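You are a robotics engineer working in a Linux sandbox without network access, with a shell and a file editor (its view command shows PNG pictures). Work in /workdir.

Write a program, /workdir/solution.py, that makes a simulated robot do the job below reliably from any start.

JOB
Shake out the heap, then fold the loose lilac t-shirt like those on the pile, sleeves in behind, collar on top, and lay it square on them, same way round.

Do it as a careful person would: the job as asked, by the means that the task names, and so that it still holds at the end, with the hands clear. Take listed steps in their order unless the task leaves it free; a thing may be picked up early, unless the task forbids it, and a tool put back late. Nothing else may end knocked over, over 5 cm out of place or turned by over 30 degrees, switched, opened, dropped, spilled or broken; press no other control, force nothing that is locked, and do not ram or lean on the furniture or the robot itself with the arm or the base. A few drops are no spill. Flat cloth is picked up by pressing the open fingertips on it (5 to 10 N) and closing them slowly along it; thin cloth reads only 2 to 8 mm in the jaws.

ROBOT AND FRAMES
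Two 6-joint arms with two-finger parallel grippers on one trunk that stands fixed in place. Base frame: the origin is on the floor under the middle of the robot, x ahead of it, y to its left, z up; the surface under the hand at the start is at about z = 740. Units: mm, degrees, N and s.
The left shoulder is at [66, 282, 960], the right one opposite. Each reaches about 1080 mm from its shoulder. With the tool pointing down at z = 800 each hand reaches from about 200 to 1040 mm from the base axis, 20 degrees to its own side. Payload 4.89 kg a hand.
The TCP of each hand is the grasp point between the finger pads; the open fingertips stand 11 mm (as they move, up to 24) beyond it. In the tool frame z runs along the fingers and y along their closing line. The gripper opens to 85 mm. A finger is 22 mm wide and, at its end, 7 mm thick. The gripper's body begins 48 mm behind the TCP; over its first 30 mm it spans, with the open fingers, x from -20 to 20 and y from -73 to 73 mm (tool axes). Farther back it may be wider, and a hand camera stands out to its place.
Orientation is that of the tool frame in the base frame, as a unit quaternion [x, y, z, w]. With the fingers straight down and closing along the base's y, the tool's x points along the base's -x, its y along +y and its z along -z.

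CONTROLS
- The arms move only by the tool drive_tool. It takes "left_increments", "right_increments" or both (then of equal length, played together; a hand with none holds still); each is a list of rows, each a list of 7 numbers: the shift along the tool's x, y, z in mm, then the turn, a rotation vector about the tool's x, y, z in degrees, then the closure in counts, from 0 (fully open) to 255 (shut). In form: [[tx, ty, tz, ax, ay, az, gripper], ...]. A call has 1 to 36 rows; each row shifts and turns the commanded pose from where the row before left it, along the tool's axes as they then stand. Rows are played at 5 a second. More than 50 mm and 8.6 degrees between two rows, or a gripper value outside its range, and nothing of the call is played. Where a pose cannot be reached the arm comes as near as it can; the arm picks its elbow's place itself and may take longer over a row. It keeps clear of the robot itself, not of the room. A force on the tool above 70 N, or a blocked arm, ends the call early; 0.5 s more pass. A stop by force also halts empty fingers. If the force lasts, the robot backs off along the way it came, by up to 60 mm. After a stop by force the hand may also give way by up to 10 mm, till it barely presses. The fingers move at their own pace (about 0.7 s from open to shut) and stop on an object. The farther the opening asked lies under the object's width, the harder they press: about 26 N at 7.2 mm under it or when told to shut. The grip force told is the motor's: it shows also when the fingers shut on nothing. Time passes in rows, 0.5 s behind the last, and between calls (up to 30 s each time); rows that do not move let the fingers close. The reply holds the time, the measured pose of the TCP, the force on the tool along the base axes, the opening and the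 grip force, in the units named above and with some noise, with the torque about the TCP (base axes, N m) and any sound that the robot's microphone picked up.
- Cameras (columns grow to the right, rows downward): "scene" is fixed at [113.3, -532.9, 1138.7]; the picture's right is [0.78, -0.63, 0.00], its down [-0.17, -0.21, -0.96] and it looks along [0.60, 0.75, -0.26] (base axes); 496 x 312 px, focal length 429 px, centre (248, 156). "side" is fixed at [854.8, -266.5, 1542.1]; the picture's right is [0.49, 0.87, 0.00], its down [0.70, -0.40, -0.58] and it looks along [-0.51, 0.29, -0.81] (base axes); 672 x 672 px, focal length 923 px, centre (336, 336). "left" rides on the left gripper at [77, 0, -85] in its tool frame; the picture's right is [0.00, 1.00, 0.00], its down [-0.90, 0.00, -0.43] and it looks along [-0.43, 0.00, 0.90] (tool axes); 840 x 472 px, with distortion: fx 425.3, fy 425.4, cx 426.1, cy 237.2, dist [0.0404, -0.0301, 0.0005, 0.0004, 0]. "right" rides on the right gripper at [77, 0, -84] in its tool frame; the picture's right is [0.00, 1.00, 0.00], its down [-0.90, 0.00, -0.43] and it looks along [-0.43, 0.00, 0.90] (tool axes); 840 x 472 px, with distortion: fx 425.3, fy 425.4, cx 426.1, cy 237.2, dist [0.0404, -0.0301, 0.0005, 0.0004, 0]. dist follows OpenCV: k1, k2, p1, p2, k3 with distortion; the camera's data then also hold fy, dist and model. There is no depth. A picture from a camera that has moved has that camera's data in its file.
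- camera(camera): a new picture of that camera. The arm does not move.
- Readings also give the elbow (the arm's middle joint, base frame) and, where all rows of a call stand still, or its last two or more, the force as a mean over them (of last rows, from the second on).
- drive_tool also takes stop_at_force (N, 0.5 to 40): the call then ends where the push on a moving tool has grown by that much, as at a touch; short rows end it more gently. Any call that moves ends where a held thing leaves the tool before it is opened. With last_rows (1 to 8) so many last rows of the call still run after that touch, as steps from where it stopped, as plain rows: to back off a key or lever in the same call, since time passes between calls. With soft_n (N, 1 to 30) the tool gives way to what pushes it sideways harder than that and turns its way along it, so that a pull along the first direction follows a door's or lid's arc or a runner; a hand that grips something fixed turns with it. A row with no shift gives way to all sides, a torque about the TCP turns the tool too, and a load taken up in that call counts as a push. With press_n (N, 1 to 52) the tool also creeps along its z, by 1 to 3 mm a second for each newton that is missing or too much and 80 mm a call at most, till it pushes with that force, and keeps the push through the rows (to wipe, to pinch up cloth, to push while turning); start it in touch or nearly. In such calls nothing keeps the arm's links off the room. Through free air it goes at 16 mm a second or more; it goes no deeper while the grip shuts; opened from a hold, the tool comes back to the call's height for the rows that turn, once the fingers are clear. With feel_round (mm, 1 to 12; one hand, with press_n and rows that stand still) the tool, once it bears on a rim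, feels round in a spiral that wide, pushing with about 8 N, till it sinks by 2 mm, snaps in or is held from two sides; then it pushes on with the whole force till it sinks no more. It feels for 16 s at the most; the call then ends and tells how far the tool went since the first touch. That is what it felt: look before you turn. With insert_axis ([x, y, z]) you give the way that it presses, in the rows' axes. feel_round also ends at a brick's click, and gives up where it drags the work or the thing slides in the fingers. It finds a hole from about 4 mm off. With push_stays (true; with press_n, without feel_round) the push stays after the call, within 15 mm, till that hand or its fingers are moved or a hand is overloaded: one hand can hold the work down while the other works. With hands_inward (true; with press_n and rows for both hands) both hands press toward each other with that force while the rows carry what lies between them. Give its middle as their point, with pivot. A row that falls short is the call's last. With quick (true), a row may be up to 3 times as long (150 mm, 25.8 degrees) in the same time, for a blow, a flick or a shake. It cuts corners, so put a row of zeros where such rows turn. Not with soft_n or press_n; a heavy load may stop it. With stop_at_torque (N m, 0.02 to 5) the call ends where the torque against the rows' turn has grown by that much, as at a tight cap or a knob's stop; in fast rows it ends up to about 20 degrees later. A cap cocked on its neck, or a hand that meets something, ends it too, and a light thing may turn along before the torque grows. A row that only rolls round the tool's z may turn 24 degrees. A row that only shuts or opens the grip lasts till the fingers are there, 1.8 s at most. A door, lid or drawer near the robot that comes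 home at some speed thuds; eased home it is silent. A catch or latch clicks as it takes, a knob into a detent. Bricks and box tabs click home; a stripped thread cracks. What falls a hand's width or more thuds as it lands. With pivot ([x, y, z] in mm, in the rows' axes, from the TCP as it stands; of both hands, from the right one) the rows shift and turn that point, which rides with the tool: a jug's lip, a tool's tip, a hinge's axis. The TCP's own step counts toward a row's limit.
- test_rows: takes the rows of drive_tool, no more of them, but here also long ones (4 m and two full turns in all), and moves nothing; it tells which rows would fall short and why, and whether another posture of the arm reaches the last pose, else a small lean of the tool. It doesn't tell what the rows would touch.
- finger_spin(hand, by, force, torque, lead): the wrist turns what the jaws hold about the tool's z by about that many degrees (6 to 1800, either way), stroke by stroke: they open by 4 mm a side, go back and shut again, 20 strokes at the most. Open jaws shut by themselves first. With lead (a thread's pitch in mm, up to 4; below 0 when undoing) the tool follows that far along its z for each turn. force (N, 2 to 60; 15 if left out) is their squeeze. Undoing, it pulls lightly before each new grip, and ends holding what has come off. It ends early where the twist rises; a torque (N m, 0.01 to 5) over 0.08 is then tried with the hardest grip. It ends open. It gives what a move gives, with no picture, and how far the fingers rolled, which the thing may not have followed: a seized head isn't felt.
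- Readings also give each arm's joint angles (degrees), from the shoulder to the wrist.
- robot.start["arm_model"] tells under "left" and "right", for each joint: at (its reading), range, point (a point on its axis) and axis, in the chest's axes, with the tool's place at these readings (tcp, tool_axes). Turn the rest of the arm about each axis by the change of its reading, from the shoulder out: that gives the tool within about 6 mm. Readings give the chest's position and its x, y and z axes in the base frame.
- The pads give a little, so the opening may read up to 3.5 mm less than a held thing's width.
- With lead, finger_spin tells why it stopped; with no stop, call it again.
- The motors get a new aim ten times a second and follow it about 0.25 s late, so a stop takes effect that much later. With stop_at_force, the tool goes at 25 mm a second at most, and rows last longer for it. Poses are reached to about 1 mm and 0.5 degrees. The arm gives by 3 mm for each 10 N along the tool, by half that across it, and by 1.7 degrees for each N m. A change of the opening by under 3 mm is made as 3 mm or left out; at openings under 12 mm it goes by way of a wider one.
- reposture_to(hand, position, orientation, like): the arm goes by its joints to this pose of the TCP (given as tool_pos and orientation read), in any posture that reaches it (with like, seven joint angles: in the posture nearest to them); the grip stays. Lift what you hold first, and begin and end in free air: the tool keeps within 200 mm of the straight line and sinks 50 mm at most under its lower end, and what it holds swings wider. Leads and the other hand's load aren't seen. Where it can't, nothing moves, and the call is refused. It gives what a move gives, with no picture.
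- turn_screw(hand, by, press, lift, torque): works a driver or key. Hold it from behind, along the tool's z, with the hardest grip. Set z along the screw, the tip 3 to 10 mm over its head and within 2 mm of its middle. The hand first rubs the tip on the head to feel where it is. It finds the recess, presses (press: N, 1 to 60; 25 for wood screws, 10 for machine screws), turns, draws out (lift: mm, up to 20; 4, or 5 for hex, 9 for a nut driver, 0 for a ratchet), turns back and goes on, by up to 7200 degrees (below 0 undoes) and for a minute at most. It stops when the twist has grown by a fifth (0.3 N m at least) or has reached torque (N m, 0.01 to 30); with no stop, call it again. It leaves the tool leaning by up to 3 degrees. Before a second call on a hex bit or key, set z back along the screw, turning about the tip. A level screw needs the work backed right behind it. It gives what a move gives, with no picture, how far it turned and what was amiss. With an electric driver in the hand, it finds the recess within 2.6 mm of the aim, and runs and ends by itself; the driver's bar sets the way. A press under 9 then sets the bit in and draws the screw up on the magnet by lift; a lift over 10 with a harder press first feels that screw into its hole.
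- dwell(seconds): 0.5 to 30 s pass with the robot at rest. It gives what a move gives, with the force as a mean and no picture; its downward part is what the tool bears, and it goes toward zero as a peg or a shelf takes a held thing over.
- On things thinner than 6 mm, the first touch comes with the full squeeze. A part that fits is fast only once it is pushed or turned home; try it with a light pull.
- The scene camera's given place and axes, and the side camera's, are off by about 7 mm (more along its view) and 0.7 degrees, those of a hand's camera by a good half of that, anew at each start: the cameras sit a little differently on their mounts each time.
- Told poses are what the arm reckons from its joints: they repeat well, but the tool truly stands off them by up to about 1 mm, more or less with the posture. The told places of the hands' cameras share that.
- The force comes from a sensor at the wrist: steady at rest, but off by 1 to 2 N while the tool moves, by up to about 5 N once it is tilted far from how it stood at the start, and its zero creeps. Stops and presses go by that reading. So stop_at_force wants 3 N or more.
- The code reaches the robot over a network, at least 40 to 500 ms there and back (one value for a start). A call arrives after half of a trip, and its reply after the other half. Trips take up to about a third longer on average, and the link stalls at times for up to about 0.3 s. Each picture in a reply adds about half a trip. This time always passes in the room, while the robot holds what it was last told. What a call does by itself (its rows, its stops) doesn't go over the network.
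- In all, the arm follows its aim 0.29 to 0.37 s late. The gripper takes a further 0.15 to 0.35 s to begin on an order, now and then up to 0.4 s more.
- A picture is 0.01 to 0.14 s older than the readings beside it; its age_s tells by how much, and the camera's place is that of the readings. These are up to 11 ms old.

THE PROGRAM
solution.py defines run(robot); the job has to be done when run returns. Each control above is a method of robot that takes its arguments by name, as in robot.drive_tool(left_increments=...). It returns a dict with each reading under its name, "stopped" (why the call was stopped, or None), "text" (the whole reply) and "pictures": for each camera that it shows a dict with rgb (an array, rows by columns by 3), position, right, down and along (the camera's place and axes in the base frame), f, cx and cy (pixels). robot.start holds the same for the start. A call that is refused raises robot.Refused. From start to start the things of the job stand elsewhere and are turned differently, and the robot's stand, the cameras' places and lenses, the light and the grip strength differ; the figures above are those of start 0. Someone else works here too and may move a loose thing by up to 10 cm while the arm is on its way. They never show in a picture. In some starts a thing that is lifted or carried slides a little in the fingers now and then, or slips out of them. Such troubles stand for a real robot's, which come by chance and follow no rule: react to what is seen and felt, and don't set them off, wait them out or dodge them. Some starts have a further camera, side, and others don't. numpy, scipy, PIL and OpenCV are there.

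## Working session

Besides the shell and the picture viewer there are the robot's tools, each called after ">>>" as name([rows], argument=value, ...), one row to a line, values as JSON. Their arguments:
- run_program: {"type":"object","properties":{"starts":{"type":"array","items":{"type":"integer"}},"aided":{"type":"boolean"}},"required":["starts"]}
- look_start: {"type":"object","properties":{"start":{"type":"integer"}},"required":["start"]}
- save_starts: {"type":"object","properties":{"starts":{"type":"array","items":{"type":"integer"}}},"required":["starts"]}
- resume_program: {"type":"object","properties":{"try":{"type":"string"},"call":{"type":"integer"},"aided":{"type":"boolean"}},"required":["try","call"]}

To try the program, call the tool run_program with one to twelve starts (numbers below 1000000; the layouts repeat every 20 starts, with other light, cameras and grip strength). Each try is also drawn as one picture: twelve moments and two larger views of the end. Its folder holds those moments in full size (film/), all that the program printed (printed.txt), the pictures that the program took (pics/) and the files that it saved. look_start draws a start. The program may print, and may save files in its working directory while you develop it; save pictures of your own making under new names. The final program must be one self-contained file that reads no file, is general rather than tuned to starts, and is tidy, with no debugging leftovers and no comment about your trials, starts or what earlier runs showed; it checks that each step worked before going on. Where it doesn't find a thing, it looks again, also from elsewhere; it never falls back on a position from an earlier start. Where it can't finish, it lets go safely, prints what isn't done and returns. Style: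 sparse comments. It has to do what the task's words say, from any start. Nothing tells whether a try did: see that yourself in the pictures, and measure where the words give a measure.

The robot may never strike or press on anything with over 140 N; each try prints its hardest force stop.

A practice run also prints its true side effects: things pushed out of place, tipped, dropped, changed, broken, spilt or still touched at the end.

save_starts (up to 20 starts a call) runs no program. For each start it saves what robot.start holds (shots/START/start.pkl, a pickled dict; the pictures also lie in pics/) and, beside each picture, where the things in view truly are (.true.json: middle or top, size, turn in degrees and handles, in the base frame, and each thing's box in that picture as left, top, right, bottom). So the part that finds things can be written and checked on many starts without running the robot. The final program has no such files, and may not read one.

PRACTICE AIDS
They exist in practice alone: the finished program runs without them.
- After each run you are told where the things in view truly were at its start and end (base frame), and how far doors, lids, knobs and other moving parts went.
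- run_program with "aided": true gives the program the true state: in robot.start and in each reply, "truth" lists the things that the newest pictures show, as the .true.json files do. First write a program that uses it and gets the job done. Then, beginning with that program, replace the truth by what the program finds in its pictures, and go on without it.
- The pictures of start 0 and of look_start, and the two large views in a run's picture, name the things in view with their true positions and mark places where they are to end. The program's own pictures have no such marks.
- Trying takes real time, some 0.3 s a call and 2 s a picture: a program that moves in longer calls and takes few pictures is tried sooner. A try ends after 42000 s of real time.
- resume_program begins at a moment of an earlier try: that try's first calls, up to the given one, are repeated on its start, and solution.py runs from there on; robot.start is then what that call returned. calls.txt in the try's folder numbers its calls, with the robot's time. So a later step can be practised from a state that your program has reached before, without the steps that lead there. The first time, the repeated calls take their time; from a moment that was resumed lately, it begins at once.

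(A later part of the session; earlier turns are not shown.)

```bash
cd /workdir; cat dev/c_job.py
```

```text
SHIRT_LENGTH, HEM_WIDTH = 680.0, 476.0
PILE_HEIGHT = 40.0
CROSSING_LEAN = 34.0


class Moved(Exception):
    """The shirt no longer lies where it was seen."""


class Job:
    longer, grip_opening, grip_inset, grip_kind, final_sweep, first_tip = 6, 85, 40, "end", 0, 0
    flip_sweep, drop, press_open, repinch = 30, 18, 0, 0

    def __init__(self, robot):
        self.robot, self.arms = robot, Arms(robot)
        self.white = {}
        self.table = self.pile = self.view = self.shirt = self.low_cloth = None
        self.laid, self.middle, self.may_shift, self.crossing = None, -80.0, 30, None

    def note(self, *words):
        pass

    def doubt(self, why):
        self.note("DOUBT", why)

    # Looking

    def look(self, hand, height=4):
        view = View(self.robot.camera(camera=hand)["pictures"][hand], height, self.white.get(hand))
        self.white[hand] = view.white
        return view

    def free_table(self):
        return (GRID[..., 0] > self.table.near - 25) & ~footprint(self.pile, 16)

    def loose_cloth(self, view):
        found = patches(view.lilac & self.free_table())
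        if not found:
            raise Setback("the shirt is not in view")
        return found[0]

    def rising(self):
        """Legs that lift the empty hands straight off the cloth, opening them wide, and uncross the arms."""
        arms = self.arms
        low = {h: arms.pos(h) for h in HANDS if arms.pos(h)[2] < TABLE + 130}
        first = {h: p + [0, 0, 35] for h, p in low.items()}
        if self.crossing in low:
            low[self.crossing][1] = SIDE[self.crossing] * max(SIDE[self.crossing] * low[self.crossing][1], -100)
        then = {h: dict(pos=at(p, 170), opening=WIDE) for h, p in low.items()}
        arms.lean, self.crossing = {h: 0.0 for h in HANDS}, None
        return [{**first, "stiff": True}, {**then, "stiff": True, "rows": 4}] if low else []

    def overlook(self, x, left_y, right_y, height=580):
        self.move(*self.rising(), {h: dict(pos=at((x, y), height), yaw=0, opening=WIDE) for h, y in zip(HANDS, (left_y, right_y))},
                  step=110)

    def find_places(self):
        for x, left_y, right_y, height in ((350, 380, -150, 580), (450, 520, -250, 560), (350, 250, -300, 640)):
            self.overlook(x, left_y, right_y, height)
            self.pile = self.pile or find_pile(self.look("left", 30))
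            self.table = self.table or find_table(self.look("right", 0))
            if self.pile and self.table:
                return True
        return False

    def survey(self, height=4):
        """Looks down on the pile with the left camera and on the shirt with the right one."""
        for self.middle in (self.middle, -480.0, 120.0):
            self.overlook(self.table.near + 100, max(self.pile.frame.point(180)[1], self.middle + 400), self.middle)
            aside = self.look("left", 30)
            pile = find_pile(aside)
            if pile and abs(pile.width - self.pile.width) < 15 and abs(pile.length - self.pile.length) < 20:
                if norm(pile.frame.origin - self.pile.frame.origin) < 160:
                    self.pile = pile
            self.view = self.look("right", height)
            if patches(self.view.lilac & self.free_table()):
                break
        self.table = self.table._replace(far=max(self.table.far, (find_table(self.view) or self.table).far))
        self.shirt = self.loose_cloth(self.view)
        aside = View(aside.pic, height, aside.white)
        self.low_cloth = self.shirt & (aside.lilac | ~aside.seen)
        self.note("survey")
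        return GRID[self.shirt]

    def pile_edge(self):
        return GRID[footprint(self.pile, 0)][:, 1].min()

    def ground(self, place):
        ahead, left = self.pile.frame.local(place)
        return PILE_HEIGHT * (-25 < ahead < self.pile.length + 25 and abs(left) < self.pile.width / 2 + 25)

    # Handling

    def move(self, *legs, step=90.0):
        held = [h for h in HANDS if self.arms.holds(h)]
        for close in (8, 45, 45, 45):
            legs = self.arms.go(*legs, step=step, close=close)
            if not all(self.arms.holds(h) for h in held):
                raise Setback("the shirt slipped out of the fingers")
            if not legs:
                return
            step = min(step, 48.0)
        raise Setback("an arm could not make its move")

    def hover(self, spots, opening, thickness):
        """Brings the open hands over their spots; a hand that leans across goes in low, under the other arm."""
        first, then = {}, {}
        for h, (place, yaw) in spots.items():
            lean = best_tilt(h, at(place, self.ground(place)), self.arms.lean[h])[0]
            if abs(lean) > 12 or place[0] > self.table.far - 105:
                yaw = arm_plane(h, place)[0]
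            elif abs(place[1] - self.table.right) < 45:
                yaw = -90 * SIDE[h]
            first[h] = dict(pos=at(place, self.ground(place) + thickness + 125), yaw=yaw, opening=opening)
            if h == self.crossing:
                then[h] = at(place, 60)
                first[h]["pos"] = at(place + [0, 300 * SIDE[h]], 110)
        self.move(first, *[then] * bool(then), step=110)

    def press_and_close(self, places, opening, thickness, force):
        arms = self.arms
        free = {h: arms.force(h)[2] for h in places}
        touch = {h: self.ground(p) + thickness + 11 * norm(arms.rot(h).apply([0, 0, 1])[:2])
                 - np.interp(opening, [40, 52, 64, 85], [1, 3, 6, 13]) for h, p in places.items()}
        self.move(*[{h: at(p, touch[h] + above) for h, p in places.items()} for above in (45, 12, 0)], step=48)
        for rows in (4, 6, 9, 9):
            arms.still(places, [opening] * rows, press_n=force)
            self.note("pressed", free)
            if all(arms.force(h)[2] - free[h] > force / 2 for h in places):
                break
        stopped = arms.still(places, [o for o in (70, 55) if o < opening - 5] + [SHUT], press_n=force)
        if stopped or any(arms.now[h + "_finger_gap"] > 22 for h in places):
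            arms.still(places, [SHUT] * 2)
        self.note("pinched")

    def pinch(self, spots, opening=AJAR, thickness=4, force=6, check=True):
        """Spots map a hand to a place and a yaw; the fingers close square to that yaw."""
        places = {h: np.maximum(place, [self.table.near + 20, -np.inf]) for h, (place, _) in spots.items()}
        self.hover({h: (places[h], spots[h][1]) for h in spots}, opening, thickness)
        for h in spots if check else ():
            shift = shift_between(self.look(h, self.ground(places[h]) + thickness), self.view.lilac, places[h])
            self.note("shift", h, shift)
            if norm(shift) > self.may_shift:
                raise Moved()
            places[h] += shift
        self.may_shift = 30
        for _ in range(3):
            self.press_and_close(places, opening, thickness, force)
            places = {h: p + 14 * into_cloth(self.view.lilac, p) for h, p in places.items() if not self.arms.holds(h)}
            if not places:
                return
            self.move({h: dict(pos=self.arms.pos(h) + [0, 0, 50], opening=opening) for h in places}, {"rows": 2})
        raise Setback("the fingers caught no cloth")

    def let_go(self, hands=HANDS, opening=AJAR, sweep=None):
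        """Opens the hands; sweep gives the ways along which they then brush the pinched cloth flat."""
        self.arms.still(hands, [opening])
        if sweep:
            self.move({**{h: self.arms.pos(h) + np.append(way, 0) for h, way in sweep.items()}, "stiff": True}, step=20)

    def tip_spot(self, hand, tip, inward, yaw=None, inset=20):
        """A pinch across a tip of the cloth, with the hand turned as little as may be from yaw."""
        yaw = arm_plane(hand, tip)[0] if yaw is None else yaw
        return tip + inset * inward, yaw + wrap(heading(inward) - yaw, 180)

    def tauten(self, frame, height, width, most, limit=1.8):
        """Draws the hands apart until the cloth pulls back; returns how far they then stand apart."""
        def pull():
            return (self.arms.force("right") - self.arms.force("left"))[:2] @ frame.axes[1] / 2

        slack = pull()
        while width < most and pull() - slack < limit:
            width = min(most, width + 32)
            self.move({**frame.pair(0, width, height), "stiff": True}, {"rows": 2})
            self.note("taut", width, pull() - slack)
        return width

    def shake(self, depth, times, place):
        top = {h: want["pos"] for h, want in place.items()}
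        low = {h: p - [0, 0, depth] for h, p in top.items()}
        self.move({**top, "stiff": True}, *[{**low, "stiff": True}, {}, {**top, "stiff": True}, {}] * times, step=145)

    # Shaking out

    def loose_end(self):
        """The tip that stands out farthest from the heap within the right hand's reach, and the way into the cloth."""
        points = GRID[(patches(self.low_cloth) or [self.shirt])[0]]
        handy = points[(points[:, 0] > self.table.near + 20) & (points[:, 0] < self.table.far - 60)
                       & (np.abs(norm(points - arm_base("right")) - 640) < 340)]
        if not len(handy):
            handy = points
        tip = handy[np.argmax(norm(handy - points.mean(0)) * (1 - 2 * self.first_tip * (handy[:, 1] < points[:, 1].mean() + 20)))]
        self.note("tip", tip)
        return tip, into_cloth(self.shirt, tip)

    def shake_and_trail(self):
        """Shakes the shirt from the right hand and trails it on the table; returns its free tip and its length."""
        x = self.table.near + 280
        start = self.arms.pos("right")
        height = max(start[2] - TABLE, 450)
        self.move({"right": start + [0, 0, 120], "left": dict(pos=at((x - 150, 520), height), yaw=0, opening=WIDE)},
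                  {"right": dict(pos=at((x - 20, -60), height), yaw=30)}, {"right": at((x - 20, -60), 950)})
        self.shake(140, 3, {"right": dict(pos=self.arms.pos("right"))})
        end = at((x, -540), 310)
        self.move({"right": at((x, -10), 850)}, {"rows": 2}, {"right": end, "left": at((x - 130, -40), 440)}, step=62)
        self.view = self.look("left")
        cloth = self.loose_cloth(self.view)
        points = GRID[cloth]
        if (points[:, 1] > end[1] + 40).any():
            points = points[points[:, 1] > end[1] + 40]
        reach = norm(points - end[:2])
        tip = points[reach > reach.max() - 6].mean(0)
        self.note("trail", tip, reach.max() + 290)
        return tip, into_cloth(cloth, tip), reach.max() + 290

    def shake_out(self):
        """Shakes the shirt by one end, takes its lowest tip in the other hand and lays it out between the two."""
        if not self.arms.holds("right"):
            self.pinch({"right": self.tip_spot("right", *self.loose_end(), inset=24)}, 56, thickness=12, force=7, check=False)
        for last in (False, False, True):
            tip, inward, length = self.shake_and_trail()
            if length > 690 or (last and length > 520):
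                break
            self.move({"right": at((self.arms.pos("right")[0], -700), 130), "left": at((self.table.near + 130, 420), 450)})
            self.let_go(["right"])
            if last:
                self.middle = -400.0
                raise Setback("the shirt stays tangled")
            self.move({"right": self.arms.pos("right") + [0, 0, 80]})
            self.pinch({"right": self.tip_spot("right", tip, inward)}, 52, thickness=8, force=6, check=False)
        self.pinch({"left": self.tip_spot("left", tip, inward, -90)}, check=False)
        self.lay_near(self.hold_up(min(length - 90, 690), 790))

    def hold_up(self, width, most, height=770):
        """Lifts the shirt between both hands, draws it taut and shakes it; returns the taut width."""
        left, right = (self.arms.pos(h) for h in HANDS)
        start, span = frame_between(left, right), norm(left - right)
        goal = Frame((self.table.near + 300, -70), 0)
        between = [Frame(start.origin + t * (goal.origin - start.origin), (1 - t) * start.angle)
                   .pair(0, min(span + t * (width - span), width), 150 + (height - 150) * t) for t in (0.3, 0.6, 1.0)]
        self.move({"left": left + [0, 0, 90], "right": right + [0, 0, 90], "stiff": True}, *between, {"rows": 3})
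        width = self.tauten(goal, height, width, most) - 26
        self.shake(110, 2, goal.pair(0, width, height))
        return width

    def lay_near(self, width):
        """Lays the hanging shirt down beside the pile, drawing it toward the robot."""
        self.middle = min(-90.0, self.pile_edge() - 60 - width / 2)
        frame = Frame((max(self.table.near + 95, 355), self.middle), 0)
        far = 550
        while any(best_tilt(h, want["pos"])[1] < 8 for h, want in frame.pair(far, width, 590).items()):
            far -= 20
        self.move(frame.pair(far, width, 600), {"rows": 2}, frame.pair(far / 2, width, 310), frame.pair(0, width, 36), step=62)
        self.laid = [self.arms.pos(h)[:2] for h in HANDS]
        self.let_go()

    def for_hands(self, a, b, crosswise=False):
        """Two corners in the order of the hands that can take them, or None."""
        orders = sorted([(a, b), (b, a)], key=lambda pair: pair[0].tip[0] if crosswise else -arms_apart(pair[0].tip, pair[1].tip))
        for pair in orders:
            reach = min(best_tilt(h, at(c.tip + 20 * c.inward, 0))[1] for h, c in zip(HANDS, pair))
            if arms_apart(pair[0].tip, pair[1].tip) > 170 and reach > 3:
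                return pair
        return None

    def corners(self):
        return [c for c in find_corners(self.shirt) if c.tip[0] < self.table.far - 25]

    def corner_at(self, place):
        near = [c for c in self.corners() if norm(c.tip - place) < 90]
        return min(near, key=lambda c: norm(c.tip - place) + c.angle / 2, default=None)

    def hem_corners(self):
        corners = [c for c in self.corners() if c.angle < 122]
        pairs = [(a, b) for a in corners for b in corners
                 if a is not b and a.angle + b.angle < 222 and hem_between(self.view, self.shirt, a.tip, b.tip)]
        self.note("corners", self.corners(), len(pairs))
        return min(pairs, key=lambda pair: abs(norm(pair[0].tip - pair[1].tip) - HEM_WIDTH), default=None)

    def spread_corners(self):
        """The tip that hung lowest in the last hold, and the end of that hold that lies farther from it."""
        line = frame_between(*self.laid)
        lowest = max(self.corners(), key=lambda c: line.local(c.tip)[0] - c.angle / 2, default=None)
        if lowest is None or line.local(lowest.tip)[0] < 230:
            return None
        end = self.corner_at(max(self.laid, key=lambda p: norm(p - lowest.tip)))
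        return end and (lowest, end)

    def take(self, pair, square):
        """Pinches two corners; returns how far they lie apart."""
        across = frame_between(pair[0].tip, pair[1].tip).angle
        spots = {h: self.tip_spot(h, c.tip, c.inward, across - 90 * SIDE[h]) for h, c in zip(HANDS, pair)}
< truncated lines 293-389 >
... "left"], length - 24
        # Leaning, and not stretched too far, the hem hand keeps its elbow above the arm that passes under it.
        while (norm(frame.point(hem, SIDE[side] * 225) - arm_base(side)) > 955
               or best_tilt(side, at(frame.point(hem, SIDE[side] * 50), 20))[1] < 8):
            hem -= 8
        spots = {h: (frame.point(ahead, SIDE[side] * (self.out_at(edges, side, ahead) - 14)), frame.angle)
                 for h, ahead in ((side, hem), (other, 110))}
        self.arms.lean, self.crossing = {h: CROSSING_LEAN for h in HANDS}, other
        self.pinch(spots, 42, force=5)
        self.move(*self.arcs(frame, {other: creases[0], side: creases[1]}), step=48)
        self.let_go(opening=34, sweep=self.flip_sweep and {side: -self.flip_sweep * SIDE[side] * frame.axes[1]})

    def turn_in(self, frame, side, ahead, out, edge):
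        """Lays a tip that stands out beyond the strip's edge onto the back."""
        opening = np.clip(out - edge + 10, 24, 46)
        self.pinch({side: (frame.point(ahead, SIDE[side] * (out + 8 - opening / 2)), frame.angle)}, opening, force=5)
        self.move(*[{side: leg[side] + [0, 0, 14]} for leg in self.arcs(frame, {side: edge - 34})], step=48)
        self.let_go([side], 30)

    def fold_sides(self, frame, length, edges):
        """Folds both sides and sleeves onto the back; returns the middle line of the strip."""
        half, ends = self.pile.width / 2 + 5, np.array([110, length - 24])
        self.fold_side(frame, length, edges, "left", (half + 10, half - 3))
        before, edges = edges, extents(frame.local(self.survey(6)))
        body = np.linspace(length - 350, length - 60, 20)
        drift = np.median(self.out_at(before, "right", body) - self.out_at(edges, "right", body))
        first = np.polyval(line_through(edges[0][12:-8], edges[2][12:-8]), ends) - drift
        self.note("half", drift, first, edges[2][::10].round(), edges[1][::10].round())
        if np.abs(first - half).max() > 35:
            raise Setback("the first side did not fold over")
        self.fold_side(frame, length, edges, "right", half - drift + 0.6 * (half - first) + 4)
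        for last in (False, False, True):
            points = self.survey(8)
            frame = centre_line(points, frame, 60, length - 60)
            edges = extents(frame.local(points))
            along = np.arange(50, length - 20, 6)
            outs = {h: self.out_at(edges, h, along) for h in HANDS}
            beyond = {h: out - np.polyval(line_through(along, out), along) for h, out in outs.items()}
            side = max(HANDS, key=lambda h: beyond[h].max())
            i = beyond[side].argmax()
            self.note("strip", side, along[i], beyond[side][i], edges[2][::10].round(), edges[1][::10].round())
            if beyond[side][i] < 14 or last:
                break
            self.turn_in(frame, side, along[i], outs[side][i], outs[side][i] - beyond[side][i])
        if np.abs(np.percentile(outs["left"] + outs["right"], [10, 90]) - self.pile.width - 5).max() > 30:
            self.doubt("the strip is not as wide as the pile")
        return frame

    def shoulders(self, frame, sense):
        """For each hand, the place on the shoulder seam by its corner of the end that sense points to; and that end."""
        local = frame.local(GRID[self.shirt]) * [sense, 1]
        end = np.percentile(local[:, 0], 99.9)
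        ahead, low, high = extents(local)
        part = (ahead > end - 110) & (ahead < end - 55)
        seams = {}
        for h, out in zip(HANDS, (np.median(high[part]) - 23, np.median(low[part]) + 23)):
            seams[h] = np.array([sense * np.percentile(local[np.abs(local[:, 1] - out) < 10, 0], 99.5), out])
        return seams, sense * end

    def fold_across(self, frame):
        """Lifts the shoulders and lays them on the hem, so that the front comes on top."""
        seams, collar = self.shoulders(frame, -1)
        local = frame.local(GRID[self.shirt])
        hem = np.median(extents(local[np.abs(local[:, 1]) < 120][:, ::-1])[2])
        self.pinch({h: (frame.point(ahead + 14, left), frame.angle - 90 * SIDE[h]) for h, (ahead, left) in seams.items()},
                   48, thickness=7)
        held = {h: frame.local(self.arms.pos(h)) for h in HANDS}
        tab = np.mean([ahead for ahead, _ in held.values()]) - collar
        size = self.pile.length + self.longer
        top = size - tab

        def hands(ahead, height):
            """The hands turned over: the one that holds nearer to the collar now leads."""
            return {h: at(frame.point(ahead + collar + tab - a, left), height) for h, (a, left) in held.items()}

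        start = collar + tab
        self.move(hands(start + 10, 70), hands(start + 40, 220), hands(start + 50, top + 50), step=50)
        local = frame.local(GRID[self.loose_cloth(self.look("left", 6))])
        drawn = np.median(extents(local[np.abs(local[:, 1]) < 100][:, ::-1])[2])
        end = drawn + 2 * size + 22 - (hem - collar) - tab
        self.note("across", hem - collar, tab, drawn, end)
        self.move(hands(end - top, top + 12), hands(end - 60, 85), hands(end, 26), step=50)
        self.let_go(opening=40, sweep=self.flip_sweep and {h: self.flip_sweep * frame.axes[0] for h in HANDS})
        return Frame(frame.point(end - top), frame.angle)

    # Laying it on the pile

    def take_packet(self, frame, seams):
        """Pinches through all layers at the collar end; returns for each hand how far it holds from the fold, and its side."""
        for deeper in (0, 22):
            if self.grip_kind == "end":
                spots = {h: (frame.point(ahead - self.grip_inset - deeper, left), frame.angle - 90 * SIDE[h])
                         for h, (ahead, left) in seams.items()}
            else:
                spots = {h: (frame.point(ahead - self.grip_inset - deeper, left + 8 * SIDE[h]), frame.angle)
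                         for h, (ahead, left) in seams.items()}
            self.pinch(spots, self.grip_opening, thickness=12, force=9, check=not deeper)
            held = {h: frame.local(self.arms.pos(h)) for h in HANDS}

            def hands(back, height):
                return {h: dict(pos=at(frame.point(ahead - back, left), height), yaw=self.arms.yaw[h]) for h, (ahead, left) in held.items()}

            self.move(hands(10, 50), hands(95, 130), step=45)
            holds, stayed = {}, False
            for h, (ahead, left) in held.items():
                view = self.look(h, 22)
                local = frame.local(GRID[grown(view.lilac, -2) & ~footprint(self.pile, 30)])
                local = local[(np.abs(local[:, 1] - left + 8 * SIDE[h]) < 16) & (np.abs(local[:, 0] - 150) < 260), 0]
                if len(local) < 100:
                    raise Setback("the folded shirt is not in view")
                holds[h] = ahead - local.min() + 2, left
                stayed |= ((local > ahead - 50) & (local < ahead - 20)).sum() > 100
                self.note("lifted", h, ahead, left, local.min(), local.max(), ((local > ahead - 50) & (local < ahead - 20)).sum())
            self.note("scene")
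            if not stayed or deeper:
                return holds
            self.move(hands(40, 70), hands(0, 22), step=45)
            self.let_go(opening=self.grip_opening)
            self.move(hands(0, 110))
        raise Setback("the hem did not come up with the shoulders")

    def onto_pile(self, frame):
        points = self.survey(18)
        frame = centre_line(points, frame, 50, 290)
        seams, collar = self.shoulders(frame, 1)
        local = frame.local(points)
        fold = np.median(extents(local[np.abs(local[:, 1]) < 120][:, ::-1])[1])
        size, edges = collar - fold, extents(local)
        self.note("packet", size, fold, seams, edges[2][::8].round(), edges[1][::8].round(),
                  neckline(self.view, Frame(frame.point(collar), frame.angle + 180)))
        if abs(size - self.pile.length - 10) > 35:
            self.doubt("the folded shirt is not as long as the pile")
        if self.grip_kind == "fold":
            return self.by_fold(frame, fold, size, edges)
        holds = self.take_packet(frame, seams)
        hang = np.mean([ahead for ahead, _ in holds.values()])
        high = PILE_HEIGHT + hang

        def hands(base, ahead, height):
            return {h: dict(pos=at(base.point(ahead + a - hang, left), height),
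                            yaw=base.angle - 90 * SIDE[h] * (self.grip_kind == "end")) for h, (a, left) in holds.items()}

        def places():
            """Where the fold is to lie, and where it is first laid so that the right hand can reach."""
            goal = Frame(self.pile.frame.point((self.pile.length - size) / 2), self.pile.frame.angle)
            diagonal, first = unit(goal.point(hang, 200) - goal.origin), goal
            while best_tilt("right", hands(first, hang, PILE_HEIGHT + 18)["right"]["pos"])[0] > 38:
                first = Frame(first.origin - 4 * diagonal, goal.angle)
            return goal, first

        self.move(hands(frame, fold + hang * 0.4, hang * 0.8), hands(frame, fold + hang * 0.3, high + 50),
                  {**hands(places()[1], -22, high + 50), "rows": 15}, step=50)
        shift = shift_between(self.look("left", 30), footprint(self.pile, 0), self.pile.frame.point(self.pile.length - 25, self.pile.width / 2))
        self.note("hanging", holds, shift, norm(places()[0].origin - places()[1].origin))
        if norm(shift) > 22:
            self.pile = self.pile._replace(frame=Frame(self.pile.frame.origin + shift, self.pile.frame.angle))
        goal, first = places()
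        self.move({**hands(first, -22, high + 8), "rows": 5}, hands(first, hang / 2 - 15, high - hang / 2 + 10),
                  hands(first, hang - 35, PILE_HEIGHT + 27 + self.drop), hands(first, hang, PILE_HEIGHT + self.drop), step=40)
        if norm(goal.origin - first.origin) > 8:
            self.set_free(["right"])
            self.move({"right": self.arms.pos("right") + [-50, -60, 90], "step": 60},
                      {"left": hands(goal, hang, PILE_HEIGHT + self.drop)["left"]}, step=20)
        self.note("scene")
        self.set_free([h for h in HANDS if self.arms.holds(h)])
        if self.repinch:
            self.inspect()
            for _, left in holds.values():
                self.pinch({"left": (goal.point(hang + self.repinch, left), goal.angle - 90)}, 36, thickness=22, force=2.5, check=False)
                self.move({"left": self.arms.pos("left") + [0, 0, 22]}, {"left": at(goal.point(size - 32, left), PILE_HEIGHT + 32)},
                          {"left": at(goal.point(size - 32, left), PILE_HEIGHT + 22)}, step=15)
                self.let_go(["left"], 40)
                self.move(*self.rising())
        if self.final_sweep:
            self.inspect()
            for _, left in holds.values():
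                self.move({"left": dict(pos=at(goal.point(hang - 40, left * 0.9), 150), yaw=goal.angle - 90, opening=12)},
                          {"left": at(goal.point(hang - 40, left * 0.9), PILE_HEIGHT + self.final_sweep), "step": 48},
                          {"left": at(goal.point(size + 10, left * 0.9), PILE_HEIGHT + self.final_sweep - 8), "step": 25},
                          {"left": at(goal.point(size + 10, left * 0.9), 150)})

    def by_fold(self, frame, fold, size, edges):
        self.pinch({h: (frame.point(fold + 12, SIDE[h] * (self.out_at(edges, h, fold + 50) - 24)), frame.angle - 90 * SIDE[h])
                    for h in HANDS}, self.grip_opening, thickness=10, force=7)
        sides = {h: frame.local(self.arms.pos(h))[1] for h in HANDS}
        hang = size - 30
        high, land = PILE_HEIGHT + hang, size + 25

        def hands(base, ahead, height):
            return {h: dict(pos=at(base.point(ahead, left), height), yaw=base.angle - 90 * SIDE[h]) for h, left in sides.items()}

        goal = first = Frame(self.pile.frame.point((self.pile.length - size) / 2), self.pile.frame.angle)
        while best_tilt("right", hands(first, land, high)["right"]["pos"])[1] < 6:
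            first = Frame(first.origin - 4 * unit(goal.point(land) - arm_base("right")), goal.angle)
        self.move(hands(frame, fold + 25, 60), hands(frame, fold + hang * 0.6, hang * 0.7), hands(frame, fold + hang * 0.85, high + 35),
                  {**hands(first, land - 15, high + 35), "rows": 15}, step=45)
        self.note("hanging", norm(goal.origin - first.origin))
        self.move({**hands(first, land, high + 8), "rows": 3}, hands(first, land - 45, high - 25), hands(goal, 28 + hang * 0.45, PILE_HEIGHT + hang * 0.5),
                  hands(goal, 75, PILE_HEIGHT + 48), hands(goal, 26, PILE_HEIGHT + 16), step=40)
        self.note("scene")
        self.set_free(HANDS)

    def set_free(self, hands):
        if self.press_open:
            self.move({**{h: at(self.arms.pos(h), PILE_HEIGHT + 8) for h in hands}, "stiff": True})
            self.arms.still(hands, [SHUT] * 4, press_n=self.press_open)
            self.note("pinched")
            self.arms.still(hands, [20, 45, self.grip_opening], press_n=self.press_open)
            self.note("pinched")
        else:
            self.let_go(hands, self.grip_opening)

    def inspect(self):
        middle = self.pile.frame.point(self.pile.length / 2)
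        self.overlook(middle[0] - 60, middle[1], -200, 400)
        self.view = self.look("left", 55)
        self.note("inspect")
        self.note("scene")

    def attempt(self):
        self.onto_pile(self.fold_across(self.fold_sides(*self.open_out())))
        self.inspect()

    def recover(self):
        """Lets go after a setback, unless the shirt hangs from the right hand; from the left it is laid out in a line."""
        arms, self.laid = self.arms, None
        hanging = [h for h in HANDS if arms.holds(h) and arms.pos(h)[2] > TABLE + 170][-1:]
        arms.still([h for h in HANDS if h not in hanging], [60])
        if hanging == ["left"]:
            x, y = self.table.near + 240, min(120, self.pile_edge() - 90)
            height = max(arms.pos("left")[2] - TABLE, 450)
            self.move({"left": arms.pos("left") + [0, 0, 60], "right": dict(pos=at((x - 120, -620), height), yaw=0, opening=WIDE)},
                      {"left": dict(pos=at((x, y), height), yaw=-30)}, {"left": at((x, y), 900)}, {"rows": 4},
                      {"left": at((x - 80, y - 540), 50), "right": at((x - 120, -700), 450)}, step=70)
            self.let_go(["left"], 60)
            self.middle = y - 270


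def run(robot):
    job = Job(robot)
    if not job.find_places():
        print("Not done: the pile or the table was not found.")
        return
    for tries in range(8):
        try:
            if tries:
                job.recover()
            job.attempt()
            return
        except Moved:
            job.note("moved")
            job.may_shift = np.inf
        except Setback as setback:
            job.note("setback", setback)
    print("Not done")
```

```bash
cd /workdir; sed -n 285,395p dev/c_job.py; cat dev/d_debug.py dev/e_var.py dev/mk.sh
```

```text
            return None
        end = self.corner_at(max(self.laid, key=lambda p: norm(p - lowest.tip)))
        return end and (lowest, end)

    def take(self, pair, square):
        """Pinches two corners; returns how far they lie apart."""
        across = frame_between(pair[0].tip, pair[1].tip).angle
        spots = {h: self.tip_spot(h, c.tip, c.inward, across - 90 * SIDE[h]) for h, c in zip(HANDS, pair)}
        if square:
            spots = {h: (spots[h][0], across - 90 * SIDE[h]) for h in HANDS}
        self.pinch(spots)
        self.laid = None
        return norm(pair[0].tip - pair[1].tip)

    def open_out(self):
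        """Works the shirt open until it lies face down, its collar toward the robot; returns what lying() tells."""
        face_up, relaid = False, 0
        if self.arms.holds("right"):
            self.shake_out()
        self.survey()
        for _ in range(9):
            hem = self.hem_corners()
            hem = hem and self.for_hands(*hem)
            spread = self.laid and self.spread_corners()
            spread = spread and self.for_hands(*spread)
            if hem and face_up:
                self.turn_round(min(self.take(hem, True), HEM_WIDTH) - 40)
                self.survey()
                hem = [self.corner_at(p) for p in self.laid]
                hem = all(hem) and self.for_hands(*hem, crosswise=True)
                spread = None
            face_up = False
            if hem:
                self.take(hem, True)
                width = self.hold_up(400, 790)
                if 395 < width < 505:
                    frame, length, edges = self.lying(self.lay_far(width))
                    contrast = neckline(self.view, frame)
                    sleeves = min(edges[2].max(), -edges[1].min())
                    self.note("flat", frame.origin, frame.angle, length, contrast, edges[2][::10].round(), edges[1][::10].round())
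                    face_up = contrast > 0.06
                    if not face_up and length > 630 and (sleeves > 248 or relaid):
                        return frame, length, edges
                    relaid += not face_up
                    continue
                self.lay_near(width)
            elif spread:
                self.lay_near(self.hold_up(max(self.take(spread, False) - 60, 400), 790))
            else:
                self.shake_out()
            self.survey()
        raise Setback("the shirt would not lie open")

    def lay_far(self, width):
        """Draws the shirt by its hem over the table's near edge until it lies stretched out, the hem within reach."""
        frame = Frame((np.clip(330, self.table.near - 32, self.table.near - 22), min(-20, self.pile_edge() - 335)), 0)
        while any(best_tilt(h, want["pos"])[1] < 8 for h, want in frame.pair(SHIRT_LENGTH, width, 25).items()):
            frame = Frame(frame.point(-6, 3), 0)
        self.note("hem hold", width)
        self.move({**frame.pair(-28, width, SHIRT_LENGTH + 60), "rows": 7}, {"rows": 3},
                  *[frame.pair(ahead, width, height) for ahead, height in (
                      (-28, SHIRT_LENGTH - 60), (SHIRT_LENGTH - 210, 130), (SHIRT_LENGTH - 80, 45), (SHIRT_LENGTH + 8, 18))],
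                  step=58)
        self.middle = frame.origin[1]
        self.let_go(opening=60)
        return frame

    def turn_round(self, width):
        """Lays the hem down crosswise, so that each hand can take the other's corner."""
        x, y = self.table.near + 290, min(90, self.pile_edge() - 100)
        self.move({**{h: self.arms.pos(h) + [-60, 0, 90] for h in HANDS}, "stiff": True},
                  *[Frame((x, side), angle).pair(0, width, height) for side, angle, height in (
                      (-100, 0, 640), (-130, -30, 680), (-160, -60, 620), (-200, -90, 520), (-200, -90, 330))], step=80)
        self.move(*[Frame((x, side), -90).pair(0, width, height) for side, height in ((-150, 190), (y - 110, 45), (y, 18))], step=60)
        self.laid, self.middle = [self.arms.pos(h)[:2] for h in HANDS], y - 130
        self.let_go(opening=60)

    # Folding

    def lying(self, frame):
        """Looks at the shirt laid along frame: its middle line from the collar, its length and its side edges."""
        points = self.survey()
        hem = np.percentile(frame.local(points)[:, 0], 99.5)
        frame = centre_line(points, frame, hem - 370, hem - 40)
        local = frame.local(points)
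        start, hem = np.percentile(local[np.abs(local[:, 1]) < 110, 0], [0.1, 99.5])
        frame = Frame(frame.point(start), frame.angle)
        return frame, hem - start, extents(frame.local(points))

    def out_at(self, edges, side, ahead):
        return np.interp(ahead, edges[0], edges[2] if side == "left" else -edges[1])

    def arcs(self, frame, creases):
        """Legs that take each hand over its crease (mm from the middle line) and as far beyond it."""
        ways = {}
        for h, crease in creases.items():
            ahead, left = frame.local(self.arms.pos(h))
            radius = max(abs(left) - crease - 18, 16)
            ways[h] = [at(frame.point(ahead, left - np.sign(left) * radius * (1 - np.cos(t))),
                          14 + (4 + 0.65 * radius) * np.sin(t)) for t in np.radians([30, 60, 90, 120, 150, 180])]
        return [{h: way[i] for h, way in ways.items()} for i in range(6)]

    def fold_side(self, frame, length, edges, side, creases):
        """Folds one side onto the back: that side's hand takes the hem, the other leans across to the shoulder."""
        other, hem = HANDS[side == "left"], length - 24
        # Leaning, and not stretched too far, the hem hand keeps its elbow above the arm that passes under it.
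        while (norm(frame.point(hem, SIDE[side] * 225) - arm_base(side)) > 955
               or best_tilt(side, at(frame.point(hem, SIDE[side] * 50), 20))[1] < 8):
            hem -= 8
        spots = {h: (frame.point(ahead, SIDE[side] * (self.out_at(edges, side, ahead) - 14)), frame.angle)
                 for h, ahead in ((side, hem), (other, 110))}
import time as _time
_t0 = _time.time()
_run = run


class Quit(Exception):
    pass


def _fmt(x):
    if isinstance(x, Corner):
        return '(%d %d %d)' % (*x.tip, x.angle)
    if isinstance(x, dict):
        return '{' + ' '.join(k[0] + ':' + _fmt(v) for k, v in x.items()) + '}'
    if isinstance(x, (list, tuple)):
        return '[' + ' '.join(map(_fmt, x)) + ']'
    if isinstance(x, np.ndarray):
        return ' '.join(str(x.round(1)).split())
    return '%.3g' % x if isinstance(x, (float, np.floating)) else str(x)


class Spy:
    def __init__(self, robot):
        self.r, self.start, self.Refused, self.n, self.truth = robot, robot.start, robot.Refused, 0, robot.start.get('truth', [])

    def __getattr__(self, name):
        def call(**kw):
            self.n += 1
            try:
                got = getattr(self.r, name)(**kw)
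            except self.Refused as e:
                print('   REFUSED', self.n, e, flush=True)
                raise
            if name == 'camera':
                self.truth = got.get('truth', [])
            if got.get('stopped'):
                print('   STOP', self.n, got['stopped'], flush=True)
            for line in got.get('text', '').split('\n'):
                if 'sound' in line or 'heard' in line or 'out of reach' in line:
                    print('   TEXT', self.n, line[:250])
            return got
        return call


def _note(self, *words):
    a = self.arms
    s = '%d t%.0f r%.0f ' % (self.robot.n, a.now['clock'], _time.time() - _t0) + ' '.join(map(_fmt, words))
    if words[0] in ('pressed', 'pinched', 'hanging', 'setback', 'across'):
        s += ' | ' + ' '.join('%s %s gap %.1f grip %.0f F %s' % (h[0], _fmt(a.pos(h).round()), a.now[h + '_finger_gap'], a.now[h + '_grasp_force'], _fmt(a.force(h))) for h in HANDS if a.opening[h] < 85 or a.pos(h)[2] < 900)
    if words[0] in ('survey', 'trail', 'face', 'inspect', 'hem hold'):
        for t in self.robot.truth:
            if t['name'].startswith('lilac'):
                s += ' | truth %s neck %s open %s top %s' % (np.array(t['own_corners']).astype(int).tolist(), t['neck'], t['lies_open'], t.get('top_z'))
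                if words[0] == 'inspect':
                    s += ' corners %s centre %s' % (t.get('corners'), t.get('centre'))
    print(s, flush=True)
    if words[0] in ('hanging', 'scene') and SCENE:
        self.robot.camera(camera='scene')
    if words[0] in ('corners', 'setback') and (a.now['clock'] > CAP or _time.time() - _t0 > REAL_CAP):
        raise Quit()


Job.note = _note
CAP, REAL_CAP, SCENE = 420, 6600, True


def run(robot):
    spy = Spy(robot)
    key = int(abs(robot.start['left_tool_pos'][0]) * 10 + abs(robot.start['right_tool_pos'][1]) * 10)
    for k, v in VARIANTS.get(key, {}).items():
        setattr(Job, k, v)
    print('key', key, VARIANTS.get(key))
    try:
        _run(spy)
    except Quit:
        print('QUIT')


VARIANTS = {}
VARIANTS = {9085: dict(longer=6, grip_opening=85, grip_inset=42, press_open=3, repinch=8),
            7746: dict(longer=6, grip_kind='fold', grip_opening=46),
            8763: dict(longer=6, grip_kind='fold', grip_opening=52, press_open=3, flip_sweep=0),
            8114: dict(longer=0, grip_opening=66, grip_inset=30, drop=35, final_sweep=22),
            8415: dict(longer=-6, grip_opening=58, grip_inset=24, drop=22, press_open=3, flip_sweep=0),
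            9015: dict(longer=6, grip_kind='fold', grip_opening=40)}
CAP, REAL_CAP = 235, 11000
#!/bin/sh
cd /workdir/dev; cat a_motion.py b_vision.py c_job.py d_debug.py > sol.py; [ -f e_var.py ] && cat e_var.py >> sol.py; true
```

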